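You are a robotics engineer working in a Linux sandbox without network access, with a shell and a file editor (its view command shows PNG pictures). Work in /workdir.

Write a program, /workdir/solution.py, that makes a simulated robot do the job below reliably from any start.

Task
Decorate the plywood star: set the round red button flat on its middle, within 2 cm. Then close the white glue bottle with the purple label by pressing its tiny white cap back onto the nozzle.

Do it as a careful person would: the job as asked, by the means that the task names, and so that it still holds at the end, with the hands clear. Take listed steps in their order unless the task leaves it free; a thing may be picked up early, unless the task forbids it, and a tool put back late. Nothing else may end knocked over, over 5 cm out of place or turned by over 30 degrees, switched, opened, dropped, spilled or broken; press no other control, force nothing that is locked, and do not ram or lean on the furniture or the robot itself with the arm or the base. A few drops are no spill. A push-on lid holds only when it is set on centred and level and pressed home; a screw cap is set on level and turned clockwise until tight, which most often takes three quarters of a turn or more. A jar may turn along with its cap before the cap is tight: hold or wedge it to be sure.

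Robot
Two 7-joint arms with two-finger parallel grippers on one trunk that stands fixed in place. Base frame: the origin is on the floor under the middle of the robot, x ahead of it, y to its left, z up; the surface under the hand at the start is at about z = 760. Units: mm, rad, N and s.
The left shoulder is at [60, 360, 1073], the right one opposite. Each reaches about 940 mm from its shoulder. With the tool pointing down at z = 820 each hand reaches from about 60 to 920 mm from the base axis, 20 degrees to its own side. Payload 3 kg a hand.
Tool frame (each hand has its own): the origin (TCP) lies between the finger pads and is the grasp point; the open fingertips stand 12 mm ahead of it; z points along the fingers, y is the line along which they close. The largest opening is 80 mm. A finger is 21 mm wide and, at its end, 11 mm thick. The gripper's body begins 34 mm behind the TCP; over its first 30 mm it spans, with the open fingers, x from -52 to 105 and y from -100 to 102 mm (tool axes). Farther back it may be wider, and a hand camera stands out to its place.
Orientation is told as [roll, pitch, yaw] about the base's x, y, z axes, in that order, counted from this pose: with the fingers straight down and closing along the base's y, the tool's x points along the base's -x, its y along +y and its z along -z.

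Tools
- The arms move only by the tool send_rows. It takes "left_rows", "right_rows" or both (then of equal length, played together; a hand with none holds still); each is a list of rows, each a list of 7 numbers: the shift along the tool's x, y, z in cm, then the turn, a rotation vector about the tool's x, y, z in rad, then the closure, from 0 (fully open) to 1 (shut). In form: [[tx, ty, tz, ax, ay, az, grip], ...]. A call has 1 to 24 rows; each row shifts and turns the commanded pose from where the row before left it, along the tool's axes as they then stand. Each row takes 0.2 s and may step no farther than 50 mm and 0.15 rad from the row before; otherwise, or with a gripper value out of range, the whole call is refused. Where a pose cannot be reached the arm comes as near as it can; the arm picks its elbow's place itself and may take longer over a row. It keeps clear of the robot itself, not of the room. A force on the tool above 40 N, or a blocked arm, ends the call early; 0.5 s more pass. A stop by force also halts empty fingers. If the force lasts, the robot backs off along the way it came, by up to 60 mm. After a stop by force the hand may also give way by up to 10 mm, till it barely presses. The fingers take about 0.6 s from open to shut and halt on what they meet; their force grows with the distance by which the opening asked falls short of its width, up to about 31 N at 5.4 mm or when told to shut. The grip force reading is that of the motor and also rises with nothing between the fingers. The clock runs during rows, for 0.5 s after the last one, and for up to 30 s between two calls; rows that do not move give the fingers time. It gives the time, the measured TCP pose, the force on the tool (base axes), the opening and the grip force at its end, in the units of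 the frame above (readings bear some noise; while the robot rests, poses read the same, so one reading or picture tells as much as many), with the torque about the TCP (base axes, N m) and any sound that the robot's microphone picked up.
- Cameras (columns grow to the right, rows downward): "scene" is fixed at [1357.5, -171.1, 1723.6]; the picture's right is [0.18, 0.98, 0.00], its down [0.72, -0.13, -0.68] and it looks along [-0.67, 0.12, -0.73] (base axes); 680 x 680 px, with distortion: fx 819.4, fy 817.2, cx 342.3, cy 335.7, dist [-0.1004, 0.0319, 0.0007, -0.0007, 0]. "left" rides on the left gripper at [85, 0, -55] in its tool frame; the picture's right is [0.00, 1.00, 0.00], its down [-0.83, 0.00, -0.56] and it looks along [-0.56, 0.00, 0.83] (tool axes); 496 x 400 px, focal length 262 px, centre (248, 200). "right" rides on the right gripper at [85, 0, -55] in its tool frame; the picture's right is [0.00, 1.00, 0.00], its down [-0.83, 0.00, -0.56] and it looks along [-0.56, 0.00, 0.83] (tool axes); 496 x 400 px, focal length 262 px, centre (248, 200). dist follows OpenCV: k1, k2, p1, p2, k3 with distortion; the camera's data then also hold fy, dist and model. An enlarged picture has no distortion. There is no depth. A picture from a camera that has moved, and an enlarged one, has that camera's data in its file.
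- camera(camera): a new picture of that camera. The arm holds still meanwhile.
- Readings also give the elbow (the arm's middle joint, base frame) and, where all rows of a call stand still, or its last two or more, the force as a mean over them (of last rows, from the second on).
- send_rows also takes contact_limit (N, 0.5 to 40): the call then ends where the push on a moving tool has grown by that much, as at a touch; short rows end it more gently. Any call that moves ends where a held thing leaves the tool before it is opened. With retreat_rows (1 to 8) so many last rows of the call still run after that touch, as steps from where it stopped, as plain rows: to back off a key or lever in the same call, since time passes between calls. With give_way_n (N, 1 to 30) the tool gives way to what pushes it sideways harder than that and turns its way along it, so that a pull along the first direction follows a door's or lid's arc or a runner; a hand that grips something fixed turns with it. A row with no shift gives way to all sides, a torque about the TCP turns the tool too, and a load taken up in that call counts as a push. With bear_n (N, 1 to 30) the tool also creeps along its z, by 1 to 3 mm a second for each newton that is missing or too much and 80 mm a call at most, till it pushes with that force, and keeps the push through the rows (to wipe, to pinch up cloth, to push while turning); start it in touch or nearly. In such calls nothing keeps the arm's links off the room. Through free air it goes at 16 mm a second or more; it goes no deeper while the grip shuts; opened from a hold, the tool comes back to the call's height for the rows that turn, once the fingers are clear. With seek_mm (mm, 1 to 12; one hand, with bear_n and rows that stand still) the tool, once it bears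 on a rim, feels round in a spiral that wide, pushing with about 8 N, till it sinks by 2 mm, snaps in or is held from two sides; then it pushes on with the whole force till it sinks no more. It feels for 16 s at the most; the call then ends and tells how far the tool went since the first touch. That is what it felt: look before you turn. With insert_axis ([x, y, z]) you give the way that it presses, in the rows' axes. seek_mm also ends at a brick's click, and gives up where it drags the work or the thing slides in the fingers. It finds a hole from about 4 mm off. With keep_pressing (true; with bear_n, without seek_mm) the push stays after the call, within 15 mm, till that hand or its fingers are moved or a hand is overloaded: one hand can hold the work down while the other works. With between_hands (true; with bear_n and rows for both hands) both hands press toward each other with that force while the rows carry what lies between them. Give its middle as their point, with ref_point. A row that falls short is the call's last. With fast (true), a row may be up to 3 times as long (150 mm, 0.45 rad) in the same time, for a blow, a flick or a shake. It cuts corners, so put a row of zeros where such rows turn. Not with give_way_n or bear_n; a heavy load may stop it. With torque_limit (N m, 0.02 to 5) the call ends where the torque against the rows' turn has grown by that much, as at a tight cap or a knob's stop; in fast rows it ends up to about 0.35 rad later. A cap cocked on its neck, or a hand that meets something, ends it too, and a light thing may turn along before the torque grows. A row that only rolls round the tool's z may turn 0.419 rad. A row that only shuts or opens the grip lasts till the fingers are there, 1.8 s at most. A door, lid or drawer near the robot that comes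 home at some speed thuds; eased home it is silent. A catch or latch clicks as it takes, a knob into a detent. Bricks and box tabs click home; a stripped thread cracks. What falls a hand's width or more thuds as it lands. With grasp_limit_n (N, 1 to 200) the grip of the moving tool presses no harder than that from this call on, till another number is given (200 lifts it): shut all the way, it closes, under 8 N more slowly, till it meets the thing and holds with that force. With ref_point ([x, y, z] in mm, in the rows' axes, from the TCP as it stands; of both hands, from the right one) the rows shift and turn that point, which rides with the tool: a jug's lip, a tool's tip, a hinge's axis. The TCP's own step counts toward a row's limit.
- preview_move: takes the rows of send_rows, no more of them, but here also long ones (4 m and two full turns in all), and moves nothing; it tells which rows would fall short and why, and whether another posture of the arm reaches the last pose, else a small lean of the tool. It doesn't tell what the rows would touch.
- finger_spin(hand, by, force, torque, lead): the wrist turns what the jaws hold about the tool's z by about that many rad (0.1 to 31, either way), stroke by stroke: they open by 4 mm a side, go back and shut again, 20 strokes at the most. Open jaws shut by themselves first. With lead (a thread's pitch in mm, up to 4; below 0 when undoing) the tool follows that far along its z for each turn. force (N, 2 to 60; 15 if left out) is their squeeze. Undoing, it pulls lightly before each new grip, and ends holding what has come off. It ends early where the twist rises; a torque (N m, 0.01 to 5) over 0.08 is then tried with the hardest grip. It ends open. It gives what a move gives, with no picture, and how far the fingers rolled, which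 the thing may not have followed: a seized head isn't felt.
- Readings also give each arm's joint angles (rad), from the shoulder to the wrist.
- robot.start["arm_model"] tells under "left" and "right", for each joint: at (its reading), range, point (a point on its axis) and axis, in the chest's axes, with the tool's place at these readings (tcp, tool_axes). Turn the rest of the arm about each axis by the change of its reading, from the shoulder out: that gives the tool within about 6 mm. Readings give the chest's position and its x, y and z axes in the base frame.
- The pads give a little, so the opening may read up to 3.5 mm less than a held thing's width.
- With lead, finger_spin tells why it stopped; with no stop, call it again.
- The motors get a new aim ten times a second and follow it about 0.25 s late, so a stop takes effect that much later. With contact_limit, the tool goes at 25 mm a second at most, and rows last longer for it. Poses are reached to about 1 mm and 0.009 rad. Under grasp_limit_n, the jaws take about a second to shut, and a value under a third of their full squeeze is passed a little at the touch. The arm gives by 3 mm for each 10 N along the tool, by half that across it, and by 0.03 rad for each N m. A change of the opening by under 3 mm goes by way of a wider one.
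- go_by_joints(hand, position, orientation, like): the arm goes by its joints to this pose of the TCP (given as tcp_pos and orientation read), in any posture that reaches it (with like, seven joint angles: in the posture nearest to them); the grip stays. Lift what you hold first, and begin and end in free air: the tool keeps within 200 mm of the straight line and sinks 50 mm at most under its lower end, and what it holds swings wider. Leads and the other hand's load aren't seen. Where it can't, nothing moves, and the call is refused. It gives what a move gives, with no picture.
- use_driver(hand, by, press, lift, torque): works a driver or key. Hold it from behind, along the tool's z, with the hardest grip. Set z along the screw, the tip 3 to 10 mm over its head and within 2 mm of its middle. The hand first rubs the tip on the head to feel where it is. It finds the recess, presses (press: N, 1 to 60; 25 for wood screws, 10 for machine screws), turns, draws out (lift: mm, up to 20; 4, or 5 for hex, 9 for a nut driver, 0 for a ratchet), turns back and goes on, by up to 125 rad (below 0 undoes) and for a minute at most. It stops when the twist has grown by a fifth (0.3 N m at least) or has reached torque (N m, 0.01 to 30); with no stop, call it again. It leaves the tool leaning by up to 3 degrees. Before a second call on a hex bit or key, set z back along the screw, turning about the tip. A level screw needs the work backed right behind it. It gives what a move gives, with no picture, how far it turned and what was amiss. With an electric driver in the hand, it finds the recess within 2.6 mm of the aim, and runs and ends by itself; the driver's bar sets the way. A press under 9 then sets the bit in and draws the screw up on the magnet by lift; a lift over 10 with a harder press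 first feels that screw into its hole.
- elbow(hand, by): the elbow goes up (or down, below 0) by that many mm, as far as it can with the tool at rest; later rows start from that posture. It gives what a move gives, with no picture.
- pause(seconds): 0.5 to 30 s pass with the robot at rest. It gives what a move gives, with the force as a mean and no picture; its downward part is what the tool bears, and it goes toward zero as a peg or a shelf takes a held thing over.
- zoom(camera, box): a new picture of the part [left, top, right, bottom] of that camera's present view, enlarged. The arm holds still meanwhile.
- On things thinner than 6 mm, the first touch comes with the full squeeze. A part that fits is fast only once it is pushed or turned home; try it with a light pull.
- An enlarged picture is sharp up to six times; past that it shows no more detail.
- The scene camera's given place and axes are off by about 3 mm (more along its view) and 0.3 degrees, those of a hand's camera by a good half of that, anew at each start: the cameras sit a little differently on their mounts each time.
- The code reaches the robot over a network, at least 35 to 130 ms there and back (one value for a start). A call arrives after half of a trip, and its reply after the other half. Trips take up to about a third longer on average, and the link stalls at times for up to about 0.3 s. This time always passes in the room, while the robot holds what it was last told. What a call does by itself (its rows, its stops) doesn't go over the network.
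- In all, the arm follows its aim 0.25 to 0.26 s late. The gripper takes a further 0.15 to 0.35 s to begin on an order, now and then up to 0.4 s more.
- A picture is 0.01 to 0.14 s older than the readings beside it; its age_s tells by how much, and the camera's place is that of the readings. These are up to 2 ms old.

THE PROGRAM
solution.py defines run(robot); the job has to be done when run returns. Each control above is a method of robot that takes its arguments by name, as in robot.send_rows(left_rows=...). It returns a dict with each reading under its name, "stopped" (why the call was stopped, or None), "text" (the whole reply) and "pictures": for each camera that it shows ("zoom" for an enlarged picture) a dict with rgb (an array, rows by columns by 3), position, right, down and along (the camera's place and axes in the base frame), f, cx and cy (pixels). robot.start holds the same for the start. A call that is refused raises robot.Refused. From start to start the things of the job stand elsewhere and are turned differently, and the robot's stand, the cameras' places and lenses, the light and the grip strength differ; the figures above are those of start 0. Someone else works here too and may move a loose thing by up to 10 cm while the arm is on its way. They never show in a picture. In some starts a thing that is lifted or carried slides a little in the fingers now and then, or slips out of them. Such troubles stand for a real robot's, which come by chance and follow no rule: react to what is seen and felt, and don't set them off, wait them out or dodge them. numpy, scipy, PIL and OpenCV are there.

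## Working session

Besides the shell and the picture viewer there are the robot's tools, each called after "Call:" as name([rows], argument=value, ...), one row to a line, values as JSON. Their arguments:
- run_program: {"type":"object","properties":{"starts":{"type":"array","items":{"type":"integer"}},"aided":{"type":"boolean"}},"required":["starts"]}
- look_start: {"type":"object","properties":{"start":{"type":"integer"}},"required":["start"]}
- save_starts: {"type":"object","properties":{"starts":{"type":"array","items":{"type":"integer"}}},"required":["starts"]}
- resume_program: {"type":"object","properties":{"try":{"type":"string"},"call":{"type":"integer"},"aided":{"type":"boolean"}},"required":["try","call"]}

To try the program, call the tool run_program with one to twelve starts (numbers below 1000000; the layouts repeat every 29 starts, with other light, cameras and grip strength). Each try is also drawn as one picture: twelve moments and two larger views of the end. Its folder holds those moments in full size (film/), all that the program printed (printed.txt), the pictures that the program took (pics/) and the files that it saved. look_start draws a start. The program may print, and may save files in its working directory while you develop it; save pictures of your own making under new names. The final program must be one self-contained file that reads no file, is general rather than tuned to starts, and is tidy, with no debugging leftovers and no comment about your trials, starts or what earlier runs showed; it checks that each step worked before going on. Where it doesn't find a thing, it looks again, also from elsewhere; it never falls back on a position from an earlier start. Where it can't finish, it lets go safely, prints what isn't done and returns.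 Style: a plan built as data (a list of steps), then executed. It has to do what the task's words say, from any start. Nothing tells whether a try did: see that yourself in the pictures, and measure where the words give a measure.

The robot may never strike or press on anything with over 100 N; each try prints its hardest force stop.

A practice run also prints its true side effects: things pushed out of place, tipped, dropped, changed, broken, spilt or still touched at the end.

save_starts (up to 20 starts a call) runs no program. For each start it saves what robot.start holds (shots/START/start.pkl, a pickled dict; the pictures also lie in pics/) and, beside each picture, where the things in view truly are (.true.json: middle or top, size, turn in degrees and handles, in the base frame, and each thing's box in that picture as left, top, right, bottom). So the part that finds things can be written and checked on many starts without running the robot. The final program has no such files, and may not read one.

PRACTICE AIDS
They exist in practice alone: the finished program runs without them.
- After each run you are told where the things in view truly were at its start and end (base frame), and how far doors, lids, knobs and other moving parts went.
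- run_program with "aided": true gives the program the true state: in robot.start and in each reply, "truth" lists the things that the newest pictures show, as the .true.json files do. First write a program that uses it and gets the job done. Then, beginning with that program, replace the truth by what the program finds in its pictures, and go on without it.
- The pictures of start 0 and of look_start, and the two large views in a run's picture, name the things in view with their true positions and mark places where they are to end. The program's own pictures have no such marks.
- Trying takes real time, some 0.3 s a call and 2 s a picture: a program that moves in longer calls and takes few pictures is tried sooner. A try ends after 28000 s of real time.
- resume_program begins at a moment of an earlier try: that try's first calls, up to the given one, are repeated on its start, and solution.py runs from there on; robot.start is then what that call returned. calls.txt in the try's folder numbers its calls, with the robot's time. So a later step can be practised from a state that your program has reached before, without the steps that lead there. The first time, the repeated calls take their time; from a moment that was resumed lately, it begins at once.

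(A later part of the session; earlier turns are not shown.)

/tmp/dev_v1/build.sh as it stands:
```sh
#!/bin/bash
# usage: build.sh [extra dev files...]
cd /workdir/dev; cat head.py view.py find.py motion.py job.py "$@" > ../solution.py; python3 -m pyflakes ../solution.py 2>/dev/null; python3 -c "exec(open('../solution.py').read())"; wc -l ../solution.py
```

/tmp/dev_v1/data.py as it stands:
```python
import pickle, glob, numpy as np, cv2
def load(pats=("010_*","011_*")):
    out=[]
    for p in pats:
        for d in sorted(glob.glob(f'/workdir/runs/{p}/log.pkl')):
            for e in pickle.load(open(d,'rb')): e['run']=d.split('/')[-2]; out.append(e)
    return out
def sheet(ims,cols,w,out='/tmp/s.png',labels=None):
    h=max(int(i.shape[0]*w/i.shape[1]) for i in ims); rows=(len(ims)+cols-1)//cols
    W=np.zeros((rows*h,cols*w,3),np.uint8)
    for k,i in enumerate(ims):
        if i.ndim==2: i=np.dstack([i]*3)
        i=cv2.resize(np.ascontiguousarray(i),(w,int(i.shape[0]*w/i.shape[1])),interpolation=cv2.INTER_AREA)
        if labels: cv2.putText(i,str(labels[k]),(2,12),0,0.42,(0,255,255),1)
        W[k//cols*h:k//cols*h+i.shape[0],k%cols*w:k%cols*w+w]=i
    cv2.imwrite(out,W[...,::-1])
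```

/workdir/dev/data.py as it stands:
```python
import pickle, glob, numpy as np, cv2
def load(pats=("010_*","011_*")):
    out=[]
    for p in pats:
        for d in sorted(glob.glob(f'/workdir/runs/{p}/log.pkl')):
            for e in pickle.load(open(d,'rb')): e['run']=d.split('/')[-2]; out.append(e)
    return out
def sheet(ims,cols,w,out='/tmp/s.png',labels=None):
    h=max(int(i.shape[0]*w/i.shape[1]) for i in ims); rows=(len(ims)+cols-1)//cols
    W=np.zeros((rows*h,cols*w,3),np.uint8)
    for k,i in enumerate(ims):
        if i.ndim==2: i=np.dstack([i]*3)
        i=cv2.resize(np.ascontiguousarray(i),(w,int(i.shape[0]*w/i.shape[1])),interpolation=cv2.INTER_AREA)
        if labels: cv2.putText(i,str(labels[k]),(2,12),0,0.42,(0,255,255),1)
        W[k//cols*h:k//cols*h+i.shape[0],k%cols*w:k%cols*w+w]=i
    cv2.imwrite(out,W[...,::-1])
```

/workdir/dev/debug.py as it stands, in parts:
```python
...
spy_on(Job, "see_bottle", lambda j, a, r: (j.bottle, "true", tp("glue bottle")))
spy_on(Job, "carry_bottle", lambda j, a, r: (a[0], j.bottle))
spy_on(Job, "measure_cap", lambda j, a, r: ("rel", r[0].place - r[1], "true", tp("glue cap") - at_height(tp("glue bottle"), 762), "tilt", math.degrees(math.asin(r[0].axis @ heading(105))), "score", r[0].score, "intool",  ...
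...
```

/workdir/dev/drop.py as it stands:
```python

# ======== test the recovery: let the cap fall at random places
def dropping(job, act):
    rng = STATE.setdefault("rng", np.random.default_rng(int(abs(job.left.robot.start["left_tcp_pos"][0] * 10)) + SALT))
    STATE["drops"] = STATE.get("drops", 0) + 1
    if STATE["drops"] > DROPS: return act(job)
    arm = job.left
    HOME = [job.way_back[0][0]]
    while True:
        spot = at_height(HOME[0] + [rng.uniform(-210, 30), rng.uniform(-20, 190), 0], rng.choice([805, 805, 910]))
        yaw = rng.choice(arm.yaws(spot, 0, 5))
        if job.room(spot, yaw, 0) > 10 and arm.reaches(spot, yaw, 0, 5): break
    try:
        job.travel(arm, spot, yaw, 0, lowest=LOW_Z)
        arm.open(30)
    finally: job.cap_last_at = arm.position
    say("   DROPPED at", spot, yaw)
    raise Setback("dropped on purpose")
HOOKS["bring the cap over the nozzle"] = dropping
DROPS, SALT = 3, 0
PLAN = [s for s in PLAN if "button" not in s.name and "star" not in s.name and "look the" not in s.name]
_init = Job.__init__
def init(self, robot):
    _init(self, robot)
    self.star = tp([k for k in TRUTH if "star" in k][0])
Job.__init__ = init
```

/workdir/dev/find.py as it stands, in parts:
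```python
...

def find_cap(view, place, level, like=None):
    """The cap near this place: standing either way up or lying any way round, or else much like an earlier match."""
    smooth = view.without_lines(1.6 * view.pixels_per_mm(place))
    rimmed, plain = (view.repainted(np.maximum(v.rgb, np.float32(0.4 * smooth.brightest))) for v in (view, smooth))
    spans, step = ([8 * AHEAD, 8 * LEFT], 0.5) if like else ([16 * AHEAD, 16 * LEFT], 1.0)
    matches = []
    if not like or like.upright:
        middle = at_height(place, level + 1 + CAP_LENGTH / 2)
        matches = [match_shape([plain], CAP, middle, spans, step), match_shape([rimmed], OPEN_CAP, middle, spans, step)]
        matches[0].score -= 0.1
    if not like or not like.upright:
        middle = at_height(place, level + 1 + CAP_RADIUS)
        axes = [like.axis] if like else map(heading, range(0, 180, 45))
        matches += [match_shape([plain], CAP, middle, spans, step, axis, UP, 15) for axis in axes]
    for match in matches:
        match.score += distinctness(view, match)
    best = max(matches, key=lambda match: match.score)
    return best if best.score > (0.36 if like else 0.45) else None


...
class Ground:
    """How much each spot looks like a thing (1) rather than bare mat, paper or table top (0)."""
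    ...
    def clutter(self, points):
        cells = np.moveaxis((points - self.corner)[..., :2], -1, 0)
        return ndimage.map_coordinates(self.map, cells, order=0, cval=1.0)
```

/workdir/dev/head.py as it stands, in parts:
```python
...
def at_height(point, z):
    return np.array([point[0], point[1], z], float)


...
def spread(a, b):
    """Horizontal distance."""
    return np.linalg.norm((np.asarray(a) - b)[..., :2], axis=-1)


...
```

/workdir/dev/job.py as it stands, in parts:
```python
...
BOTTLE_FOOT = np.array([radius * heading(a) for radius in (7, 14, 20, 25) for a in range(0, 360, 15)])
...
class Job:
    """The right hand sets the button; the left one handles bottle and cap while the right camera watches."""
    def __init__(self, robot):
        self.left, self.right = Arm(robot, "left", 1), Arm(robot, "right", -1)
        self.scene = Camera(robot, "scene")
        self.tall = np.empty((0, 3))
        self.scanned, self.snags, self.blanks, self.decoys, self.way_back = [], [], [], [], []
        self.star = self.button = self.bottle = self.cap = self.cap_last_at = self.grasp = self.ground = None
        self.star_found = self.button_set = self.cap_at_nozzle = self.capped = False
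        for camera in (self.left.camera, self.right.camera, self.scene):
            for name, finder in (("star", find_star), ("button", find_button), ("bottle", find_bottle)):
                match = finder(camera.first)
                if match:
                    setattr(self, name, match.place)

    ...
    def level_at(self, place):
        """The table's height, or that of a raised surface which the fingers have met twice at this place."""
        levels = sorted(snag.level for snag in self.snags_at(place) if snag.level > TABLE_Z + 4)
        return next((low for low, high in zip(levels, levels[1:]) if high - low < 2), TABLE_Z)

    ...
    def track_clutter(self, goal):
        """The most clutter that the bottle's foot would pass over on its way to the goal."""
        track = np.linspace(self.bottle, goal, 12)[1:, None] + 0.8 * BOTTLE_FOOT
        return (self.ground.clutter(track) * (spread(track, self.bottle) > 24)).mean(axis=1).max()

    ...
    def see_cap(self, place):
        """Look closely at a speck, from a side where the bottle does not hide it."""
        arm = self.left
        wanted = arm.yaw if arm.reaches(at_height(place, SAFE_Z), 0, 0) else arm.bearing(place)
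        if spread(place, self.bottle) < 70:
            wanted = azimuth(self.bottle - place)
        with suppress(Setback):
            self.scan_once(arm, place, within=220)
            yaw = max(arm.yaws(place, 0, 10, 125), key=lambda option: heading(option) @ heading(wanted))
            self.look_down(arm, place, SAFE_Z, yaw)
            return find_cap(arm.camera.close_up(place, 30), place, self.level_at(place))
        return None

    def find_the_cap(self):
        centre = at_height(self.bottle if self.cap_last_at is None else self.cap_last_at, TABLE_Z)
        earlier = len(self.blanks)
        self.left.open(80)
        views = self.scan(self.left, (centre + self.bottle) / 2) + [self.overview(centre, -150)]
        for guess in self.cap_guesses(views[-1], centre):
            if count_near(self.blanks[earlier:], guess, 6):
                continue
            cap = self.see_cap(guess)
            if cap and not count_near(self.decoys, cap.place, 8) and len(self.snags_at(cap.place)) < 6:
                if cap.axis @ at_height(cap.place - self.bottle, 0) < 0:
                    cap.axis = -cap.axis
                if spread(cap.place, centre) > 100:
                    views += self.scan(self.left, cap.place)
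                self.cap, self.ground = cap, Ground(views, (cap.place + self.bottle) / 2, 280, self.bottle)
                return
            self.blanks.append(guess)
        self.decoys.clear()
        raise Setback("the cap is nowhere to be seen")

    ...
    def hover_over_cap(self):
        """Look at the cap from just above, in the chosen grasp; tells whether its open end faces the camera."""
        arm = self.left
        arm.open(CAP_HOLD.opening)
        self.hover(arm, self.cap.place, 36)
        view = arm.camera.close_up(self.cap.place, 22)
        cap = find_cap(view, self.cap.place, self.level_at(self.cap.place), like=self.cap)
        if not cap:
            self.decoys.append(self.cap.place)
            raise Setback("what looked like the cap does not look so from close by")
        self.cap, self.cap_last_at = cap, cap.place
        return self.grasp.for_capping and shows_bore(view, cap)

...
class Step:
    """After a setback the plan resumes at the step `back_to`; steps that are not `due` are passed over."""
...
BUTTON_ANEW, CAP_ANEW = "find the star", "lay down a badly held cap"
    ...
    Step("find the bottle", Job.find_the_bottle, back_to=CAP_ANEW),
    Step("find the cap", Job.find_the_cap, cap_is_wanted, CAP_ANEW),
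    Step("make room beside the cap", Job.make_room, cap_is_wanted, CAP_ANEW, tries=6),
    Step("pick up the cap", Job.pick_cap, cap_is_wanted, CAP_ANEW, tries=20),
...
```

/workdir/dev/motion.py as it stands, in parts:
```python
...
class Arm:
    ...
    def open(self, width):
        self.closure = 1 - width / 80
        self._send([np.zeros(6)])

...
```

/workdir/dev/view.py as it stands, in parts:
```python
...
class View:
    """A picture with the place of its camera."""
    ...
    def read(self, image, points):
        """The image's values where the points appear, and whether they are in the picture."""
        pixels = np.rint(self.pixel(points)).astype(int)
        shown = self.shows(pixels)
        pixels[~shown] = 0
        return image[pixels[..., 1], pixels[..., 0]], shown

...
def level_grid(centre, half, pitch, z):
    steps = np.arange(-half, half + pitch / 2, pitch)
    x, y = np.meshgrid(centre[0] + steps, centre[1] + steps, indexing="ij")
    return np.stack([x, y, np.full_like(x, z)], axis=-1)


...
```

```bash
cd /workdir && python3 - <<'E'
p='dev/find.py'; s=open(p).read()
s=s.replace("def find_cap(view, place, level, like=None):","def find_cap(view, place, level, leeway, like=None):")
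s=s.replace("return best if best.score > (0.36 if like else 0.45) else None","return best if best.score + leeway > (0.36 if like else 0.45) else None")
open(p,'w').write(s)
p='dev/job.py'; s=open(p).read()
s=s.replace("        self.tall = np.empty((0, 3))\n","        self.tall, self.leeway = np.empty((0, 3)), 0.0\n")
s=s.replace("place, self.level_at(place))\n        return None","place, self.level_at(place), self.leeway)\n        return None")
s=s.replace("self.level_at(self.cap.place), like=self.cap)","self.level_at(self.cap.place), self.leeway, like=self.cap)")
s=s.replace("        self.decoys.clear()\n","        self.decoys, self.leeway = [], min(self.leeway + 0.06, 0.12)\n")
s=s.replace('''cap_is_wanted, CAP_ANEW),
    Step("make room''','''cap_is_wanted, CAP_ANEW, tries=5),
    Step("make room''')
s=s.replace('''        track = np.linspace(self.bottle, goal, 12)[1:, None] + 0.8 * BOTTLE_FOOT
        return (self.ground.clutter(track) * (spread(track, self.bottle) > 24)).mean(axis=1).max()''','''        track = np.linspace(self.bottle, goal, 16)[1:, None] + 0.9 * BOTTLE_FOOT
        return (self.ground.clutter(track) * (spread(track, self.bottle) > 28)).mean(axis=1).max()''')
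open(p,'w').write(s)
E
sed -n '/def make_room/,/def return_bottle/p' dev/job.py
cat > /tmp/a.py <<'E'
import sys,pickle,time; sys.path.insert(0,'/workdir/dev')
from data import *
exec(''.join(open(f'/workdir/dev/{n}.py').read() for n in ('head','view','find','motion','job')))
ims=[]
for run_,lo,hi in (('026_start34',187,200),('026_start34',0,16),('026_start32',0,16),('025_start19',65,77)):
    L=load([run_])
    idx=[i for i,e in enumerate(L) if e['tag'] in('scan','overview') and e['step']=='find the cap' and lo<=e['call']<=hi][:4]
    views=[View(L[i]['pic'],L[i]['white']) for i in idx]
    b=at_height(L[idx[2]]['truth']['glue bottle']['centre'],762)
    j=Job.__new__(Job); j.ground=Ground(views,b,200,b); j.bottle=b
    G=level_grid(b,200,4.0,762); T=np.array([[j.track_clutter(p) for p in row] for row in G])
    T=cv2.resize(T,(401,401),interpolation=cv2.INTER_NEAREST)
    im=np.dstack([j.ground.map*255,np.where(T<0.02,200,np.where(T<0.05,120,0)),np.where((T>0.05)&(T<0.12),200,0)])
    ims.append(np.uint8(im))
sheet(ims,4,380)
E
python3 /tmp/a.py
```

```text
    def make_room(self):
        """Choose how to take the cap, and move the bottle if it stands in the way of that."""
        self.grasp = self.choose_cap_grasp()
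        hand = self.grasp.tcp, tool_frame(self.grasp.yaw, self.grasp.lean)
        if bottle_gap(self.bottle, *hand) > 8 and self.suits_capping(self.bottle):
            return
        options = []
        for spot in level_grid(self.bottle, 160, 8.0, self.bottle[2]).reshape(-1, 3):
            gap = bottle_gap(spot, *hand)
            passing = spread(np.linspace(self.bottle, spot, 30), self.cap.place).min()
            if gap > 17 and spread(spot, self.star) > 75 and passing > min(spread(self.bottle, self.cap.place) - 1, 32):
                cost = spread(spot, self.bottle) / 60 + spread(spot, self.left.shoulder) / 100 + max(0, 25 - gap) / 15
                cost += 25 * self.ground.clutter(spot + BOTTLE_FOOT).mean() + 8 * self.track_clutter(spot)
                options.append((cost, spot))
        for _, spot in sorted(options, key=lambda option: option[0]):
            if self.suits_capping(spot):
                lift = 4.0 if self.track_clutter(spot) < 0.15 else 12.0
                self.way_back.append((self.bottle, lift))
                return self.move_bottle(spot, lift)
        raise Setback("there is no free place for the bottle")

    def return_bottle(self):
```

View /tmp/s.png

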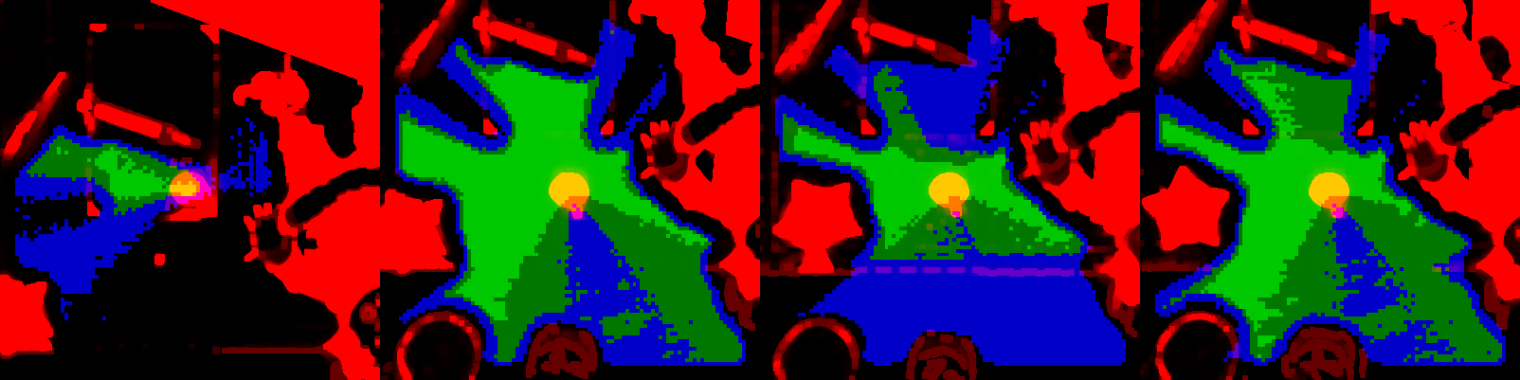

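```bash
cd /workdir && python3 - <<'E'
p='dev/job.py'; s=open(p).read()
s=s.replace("+ 8 * self.track_clutter(spot)","+ 25 * self.track_clutter(spot)")
s=s.replace("lift = 4.0 if self.track_clutter(spot) < 0.15 else 12.0","lift = 4.0 if self.track_clutter(spot) < 0.06 else 14.0")
open(p,'w').write(s)
p='dev/debug.py'; s=open(p).read()
s=s.replace("lambda j, a, r: (a[0], j.bottle))","lambda j, a, r: (a[0], a[1], j.bottle))")
open(p,'w').write(s)
E
sed -i 's/DROPS, SALT = 3, 0/DROPS, SALT = 3, 0/' dev/drop.py; dev/build.sh debug.py drop.py
```

```text
1597 ../solution.py
```

Call:
run_program(starts=[32,34,35,36], aided=true)

```text
start 32: the program ran to its end; ended at 362 s after 204 calls; force stops 0; side effects: none; picture: runs/027_start32/film.png
truly, at the start (base frame, mm): button middle [459.0, -170.0, 762.0], turned -125.0 degrees; plywood star middle [751.0, -7.0, 763.0], turned -94.0 degrees; glue bottle middle [719.0, 129.0, 823.0], turned 60.0 degrees; postal scale tare button middle [751.0, -255.0, 779.0], slid to -0.0 (shut 0.0, open 2.0); gift tag middle [675.0, -285.0, 761.0], turned -94.0 degrees; stud pot lid middle [572.0, -189.0, 764.0], turned -90.0 degrees; gift tag middle [570.0, -285.0, 761.0], turned -84.0 degrees; press crank middle [680.0, -454.0, 848.0], turned to 0.0 degrees (shut 0.0, open 1080.0); stud pot middle [522.0, -134.0, 769.0], turned -90.0 degrees; postal scale middle [837.0, -200.0, 769.0], turned -90.0 degrees; embossing folder middle [584.0, -430.0, 822.0], turned to -0.0 degrees (shut 0.0, open 100.0); press bed middle [595.0, -430.0, 816.0], slid to 0.0 (shut 0.0, open 172.0); embossing press middle [680.0, -430.0, 818.0], turned -90.0 degrees; elf left lower leg middle [530.0, 349.0, 763.0], turned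 to -0.0 degrees (shut 0.0, open -45.0); cutting mat middle [550.0, 250.0, 761.0], turned -90.0 degrees; elf right lower leg middle [561.0, 254.0, 763.0], turned to 0.0 degrees (shut 0.0, open 45.0)
truly, at the end (base frame, mm): button middle [459.0, -170.0, 762.0], turned -125.0 degrees; plywood star middle [751.0, -7.0, 763.0], turned -94.0 degrees; glue bottle middle [719.0, 131.0, 823.0], turned 61.0 degrees; embossing folder middle [584.0, -430.0, 822.0], turned to -0.0 degrees (shut 0.0, open 100.0); press bed middle [595.0, -430.0, 816.0], slid to 0.0 (shut 0.0, open 172.0); eraser middle [360.0, -540.0, 766.0], turned -20.0 degrees; pencil middle [295.0, -430.0, 764.0], turned -82.0 degrees; elf left lower leg middle [530.0, 348.0, 763.0], turned to 0.0 degrees (shut 0.0, open -45.0); press crank middle [680.0, -454.0, 848.0], turned to 0.0 degrees (shut 0.0, open 1080.0); elf left thigh middle [595.0, 351.0, 763.0], turned to 0.0 degrees (shut 0.0, open -40.0); embossing press middle [680.0, -430.0, 818.0], turned -90.0 degrees; gift tag middle [570.0, -285.0, 761.0], turned -84.0 degrees; elf left forearm middle [654.0, 436.0, 763.0], turned to 0.0 degrees (shut 0.0, open -80.0); elf right lower leg middle [561.0, 255.0, 763.0], turned to -1.8 degrees (shut 0.0, open 45.0); cutting mat middle [550.0, 250.0, 761.0], turned -90.0 degrees; elf right thigh middle [616.0, 279.0, 763.0], turned to 0.2 degrees (shut 0.0, open 40.0)
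truly, parts that move: postal scale tare button slides from 0 (shut) to 2 (open) mm: -0 at the start, -0 to -0 on the way, -0 at the end; press crank turns from 0 (shut) to 1080 (open) degrees: 0 at the start, 0 to 0 on the way, 0 at the end; embossing folder turns from 0 (shut) to 100 (open) degrees: -0 at the start, -0 to -0 on the way, -0 at the end; press bed slides from 0 (shut) to 172 (open) mm: 0 at the start, 0 to 0 on the way, 0 at the end; elf left lower leg turns from 0 (shut) to -45 (open) degrees: -0 at the start, -0 to -0 on the way, 0 at the end; elf right lower leg turns from 0 (shut) to 45 (open) degrees: 0 at the start, -1.8 to 0 on the way, -1.8 at the end; elf left thigh turns from 0 (shut) to -40 (open) degrees: -0 at the start, -0 to -0 on the way, 0 at the end; elf right thigh turns from 0 (shut) to 40 (open) degrees: 0 at the start, 0 to 0.2 on the way, 0.2 at the end
Could not bring the cap over the nozzle: dropped on purpose.
Could not bring the cap over the nozzle: dropped on purpose.
Could not bring the cap over the nozzle: dropped on purpose.
Not done: the button is not set on the star.
The glue bottle is closed.

start 34: the program ran to its end; ended at 656 s after 377 calls; force stops 0; side effects: glue bottle/cap was dropped, not set down; picture: runs/027_start34/film.png
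truly, at the start (base frame, mm): button middle [589.0, -145.0, 762.0], turned -37.0 degrees; plywood star middle [766.0, -43.0, 763.0], turned -100.0 degrees; glue bottle middle [719.0, 129.0, 823.0], turned 60.0 degrees; stud pot lid middle [572.0, -189.0, 764.0], turned -90.0 degrees; stud pot middle [522.0, -134.0, 769.0], turned -90.0 degrees; gift tag middle [570.0, -285.0, 761.0], turned -84.0 degrees; elf right thigh middle [616.0, 279.0, 763.0], turned to 0.0 degrees (shut 0.0, open 40.0); embossing folder middle [584.0, -430.0, 822.0], turned to -0.0 degrees (shut 0.0, open 100.0); elf right forearm middle [698.0, 242.0, 763.0], turned to 0.0 degrees (shut 0.0, open 80.0); elf right lower leg middle [561.0, 254.0, 763.0], turned to 0.0 degrees (shut 0.0, open 45.0); press bed middle [595.0, -430.0, 816.0], slid to 0.0 (shut 0.0, open 172.0); cutting mat middle [550.0, 250.0, 761.0], turned -90.0 degrees; elf right upper arm middle [731.0, 287.0, 763.0], turned to 0.0 degrees (shut 0.0, open 60.0); elf left thigh middle [595.0, 351.0, 763.0], turned to -0.0 degrees (shut 0.0, open -40.0); gift tag middle [675.0, -285.0, 761.0], turned -94.0 degrees; glue cap middle [742.0, 136.0, 766.0], turned -70.0 degrees
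truly, at the end (base frame, mm): button middle [589.0, -145.0, 762.0], turned -37.0 degrees; plywood star middle [766.0, -43.0, 763.0], turned -100.0 degrees; glue bottle middle [718.0, 127.0, 823.0], turned 59.0 degrees; embossing folder middle [584.0, -430.0, 822.0], turned to -0.0 degrees (shut 0.0, open 100.0); press bed middle [595.0, -430.0, 816.0], slid to 0.0 (shut 0.0, open 172.0); eraser middle [360.0, -540.0, 766.0], turned -20.0 degrees; ball stylus middle [426.0, 558.0, 767.0], turned -128.0 degrees; pencil middle [295.0, -430.0, 764.0], turned -82.0 degrees; press crank middle [680.0, -454.0, 848.0], turned to 0.0 degrees (shut 0.0, open 1080.0); elf left lower leg middle [530.0, 348.0, 763.0], turned to -0.0 degrees (shut 0.0, open -45.0); elf left thigh middle [595.0, 351.0, 763.0], turned to -0.0 degrees (shut 0.0, open -40.0); embossing press middle [680.0, -430.0, 818.0], turned -90.0 degrees; gift tag middle [570.0, -285.0, 761.0], turned -84.0 degrees; elf left forearm middle [653.0, 436.0, 763.0], turned to -0.0 degrees (shut 0.0, open -80.0); cutting mat middle [550.0, 250.0, 761.0], turned -90.0 degrees; elf right lower leg middle [561.0, 254.0, 763.0], turned to 0.0 degrees (shut 0.0, open 45.0)
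truly, parts that move: elf right thigh turns from 0 (shut) to 40 (open) degrees: 0 at the start, -0.1 to 0 on the way, -0.1 at the end; embossing folder turns from 0 (shut) to 100 (open) degrees: -0 at the start, -0 to -0 on the way, -0 at the end; elf right forearm turns from 0 (shut) to 80 (open) degrees: 0 at the start, -1.5 to 0 on the way, -1.5 at the end; elf right lower leg turns from 0 (shut) to 45 (open) degrees: 0 at the start, 0 to 0 on the way, 0 at the end; press bed slides from 0 (shut) to 172 (open) mm: 0 at the start, 0 to 0 on the way, 0 at the end; elf right upper arm turns from 0 (shut) to 60 (open) degrees: 0 at the start, 0 to 1 on the way, 1 at the end; elf left thigh turns from 0 (shut) to -40 (open) degrees: -0 at the start, -0 to -0 on the way, -0 at the end; press crank turns from 0 (shut) to 1080 (open) degrees: 0 at the start, 0 to 0 on the way, 0 at the end
Could not bring the cap over the nozzle: dropped on purpose.
Could not bring the cap over the nozzle: dropped on purpose.
Could not pick up the cap: what looked like the cap does not look so from close by.
Could not find the cap: the cap is nowhere to be seen.
Could not bring the cap over the nozzle: dropped on purpose.
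Not done: the button is not set on the star.
The glue bottle is closed.

start 35: the program ran to its end; ended at 588 s after 322 calls; force stops 0; side effects: glue bottle/cap was dropped, not set down; picture: runs/027_start35/film.png
truly, at the start (base frame, mm): button middle [486.0, -197.0, 762.0], turned 62.0 degrees; plywood star middle [716.0, -39.0, 763.0], turned 81.0 degrees; glue bottle middle [669.0, 129.0, 823.0], turned 60.0 degrees; press crank middle [630.0, -453.0, 848.0], turned to 0.0 degrees (shut 0.0, open 1080.0); elf right lower leg middle [511.0, 254.0, 763.0], turned to 0.0 degrees (shut 0.0, open 45.0); cutting mat middle [500.0, 250.0, 761.0], turned -90.0 degrees; postal scale tare button middle [701.0, -255.0, 779.0], slid to -0.0 (shut 0.0, open 2.0); elf right thigh middle [566.0, 279.0, 763.0], turned to 0.0 degrees (shut 0.0, open 40.0); elf left lower leg middle [480.0, 349.0, 763.0], turned to -0.0 degrees (shut 0.0, open -45.0); elf left thigh middle [545.0, 351.0, 763.0], turned to -0.0 degrees (shut 0.0, open -40.0); gift tag middle [625.0, -285.0, 761.0], turned -94.0 degrees; elf right forearm middle [648.0, 242.0, 763.0], turned to 0.0 degrees (shut 0.0, open 80.0); embossing folder middle [534.0, -430.0, 822.0], turned to -0.0 degrees (shut 0.0, open 100.0); bead jar lid middle [855.0, -385.0, 839.0], turned -90.0 degrees; press bed middle [545.0, -430.0, 816.0], slid to 0.0 (shut 0.0, open 172.0); embossing press middle [630.0, -430.0, 818.0], turned -90.0 degrees
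truly, at the end (base frame, mm): button middle [486.0, -197.0, 762.0], turned 62.0 degrees; plywood star middle [716.0, -39.0, 763.0], turned 81.0 degrees; glue bottle middle [666.0, 128.0, 823.0], turned 63.0 degrees; embossing folder middle [534.0, -430.0, 822.0], turned to -0.0 degrees (shut 0.0, open 100.0); press bed middle [545.0, -430.0, 816.0], slid to 0.0 (shut 0.0, open 172.0); press crank middle [630.0, -453.0, 848.0], turned to 0.0 degrees (shut 0.0, open 1080.0); elf left lower leg middle [480.0, 349.0, 763.0], turned to -0.0 degrees (shut 0.0, open -45.0); ball stylus middle [376.0, 558.0, 767.0], turned -128.0 degrees; eraser middle [310.0, -540.0, 766.0], turned -20.0 degrees; embossing press middle [630.0, -430.0, 818.0], turned -90.0 degrees; elf left thigh middle [545.0, 351.0, 763.0], turned to -0.0 degrees (shut 0.0, open -40.0); elf left forearm middle [604.0, 436.0, 763.0], turned to -0.0 degrees (shut 0.0, open -80.0); pencil middle [245.0, -430.0, 764.0], turned -82.0 degrees; gift tag middle [520.0, -285.0, 761.0], turned -84.0 degrees; elf right lower leg middle [512.0, 254.0, 763.0], turned to 0.9 degrees (shut 0.0, open 45.0); cutting mat middle [500.0, 250.0, 761.0], turned -90.0 degrees
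truly, parts that move: press crank turns from 0 (shut) to 1080 (open) degrees: 0 at the start, 0 to 0 on the way, 0 at the end; elf right lower leg turns from 0 (shut) to 45 (open) degrees: 0 at the start, 0 to 0.9 on the way, 0.9 at the end; postal scale tare button slides from 0 (shut) to 2 (open) mm: -0 at the start, -0 to -0 on the way, -0 at the end; elf right thigh turns from 0 (shut) to 40 (open) degrees: 0 at the start, 0 to 0.1 on the way, 0.1 at the end; elf left lower leg turns from 0 (shut) to -45 (open) degrees: -0 at the start, -0 to -0 on the way, -0 at the end; elf left thigh turns from 0 (shut) to -40 (open) degrees: -0 at the start, -0 to -0 on the way, -0 at the end; elf right forearm turns from 0 (shut) to 80 (open) degrees: 0 at the start, 0 to 0 on the way, 0 at the end; embossing folder turns from 0 (shut) to 100 (open) degrees: -0 at the start, -0 to -0 on the way, -0 at the end
Could not bring the cap over the nozzle: dropped on purpose.
Could not bring the cap over the nozzle: dropped on purpose.
Could not pick up the cap: the cap has to be laid down and taken again.
Could not bring the cap over the nozzle: dropped on purpose.
Could not pick up the cap: the cap has to be laid down and taken again.
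Not done: the button is not set on the star.
The glue bottle is closed.

start 36: the program ran to its end; ended at 397 s after 217 calls; force stops 0; side effects: none; picture: runs/027_start36/film.png
truly, at the start (base frame, mm): button middle [542.0, -136.0, 762.0], turned 27.0 degrees; plywood star middle [712.0, -6.0, 763.0], turned -5.0 degrees; glue bottle middle [669.0, 129.0, 823.0], turned 60.0 degrees; elf left lower leg middle [480.0, 349.0, 763.0], turned to -0.0 degrees (shut 0.0, open -45.0); cutting mat middle [500.0, 250.0, 761.0], turned -90.0 degrees; elf right lower leg middle [511.0, 254.0, 763.0], turned to 0.0 degrees (shut 0.0, open 45.0); elf left thigh middle [545.0, 351.0, 763.0], turned to -0.0 degrees (shut 0.0, open -40.0); elf right thigh middle [566.0, 279.0, 763.0], turned to 0.0 degrees (shut 0.0, open 40.0); white card middle [509.0, 106.0, 762.0]; elf right forearm middle [648.0, 242.0, 763.0], turned to 0.0 degrees (shut 0.0, open 80.0); pick-up tool middle [512.0, 91.0, 768.0], turned -20.0 degrees; elf left forearm middle [604.0, 436.0, 763.0], turned to -0.0 degrees (shut 0.0, open -80.0); elf right upper arm middle [681.0, 287.0, 763.0], turned to 0.0 degrees (shut 0.0, open 60.0); elf left upper arm middle [654.0, 409.0, 763.0], turned to 0.0 degrees (shut 0.0, open -60.0); stud pot lid middle [522.0, -189.0, 764.0], turned -90.0 degrees; stud pot middle [472.0, -134.0, 769.0], turned -90.0 degrees
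truly, at the end (base frame, mm): button middle [542.0, -136.0, 762.0], turned 27.0 degrees; plywood star middle [712.0, -6.0, 763.0], turned -5.0 degrees; glue bottle middle [669.0, 127.0, 823.0], turned 60.0 degrees; embossing folder middle [534.0, -430.0, 822.0], turned to -0.0 degrees (shut 0.0, open 100.0); press bed middle [545.0, -430.0, 816.0], slid to 0.0 (shut 0.0, open 172.0); press crank middle [630.0, -454.0, 848.0], turned to 0.0 degrees (shut 0.0, open 1080.0); elf left lower leg middle [480.0, 348.0, 763.0], turned to -0.0 degrees (shut 0.0, open -45.0); ball stylus middle [376.0, 558.0, 767.0], turned -128.0 degrees; eraser middle [310.0, -540.0, 766.0], turned -20.0 degrees; embossing press middle [630.0, -430.0, 818.0], turned -90.0 degrees; elf left thigh middle [544.0, 351.0, 763.0], turned to -0.0 degrees (shut 0.0, open -40.0); elf left forearm middle [602.0, 437.0, 763.0], turned to -0.0 degrees (shut 0.0, open -80.0); pencil middle [245.0, -430.0, 764.0], turned -82.0 degrees; gift tag middle [520.0, -285.0, 761.0], turned -84.0 degrees; rhinestone middle [488.0, 644.0, 764.0], turned -10.0 degrees; elf right lower leg middle [511.0, 254.0, 763.0], turned to -0.1 degrees (shut 0.0, open 45.0)
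truly, parts that move: elf left lower leg turns from 0 (shut) to -45 (open) degrees: -0 at the start, -0 to -0 on the way, -0 at the end; elf right lower leg turns from 0 (shut) to 45 (open) degrees: 0 at the start, -0.1 to 0 on the way, -0.1 at the end; elf left thigh turns from 0 (shut) to -40 (open) degrees: -0 at the start, -0 to -0 on the way, -0 at the end; elf right thigh turns from 0 (shut) to 40 (open) degrees: 0 at the start, -0.1 to 0 on the way, -0.1 at the end; elf right forearm turns from 0 (shut) to 80 (open) degrees: 0 at the start, 0 to 1.1 on the way, 1.1 at the end; elf left forearm turns from 0 (shut) to -80 (open) degrees: -0 at the start, -0 to -0 on the way, -0 at the end; elf right upper arm turns from 0 (shut) to 60 (open) degrees: 0 at the start, -0.1 to 1.1 on the way, 1.1 at the end; elf left upper arm turns from 0 (shut) to -60 (open) degrees: 0 at the start, 0 to 0 on the way, -0 at the end
Could not bring the cap over the nozzle: dropped on purpose.
Could not bring the cap over the nozzle: dropped on purpose.
Could not bring the cap over the nozzle: dropped on purpose.
Not done: the button is not set on the star.
The glue bottle is closed.
```

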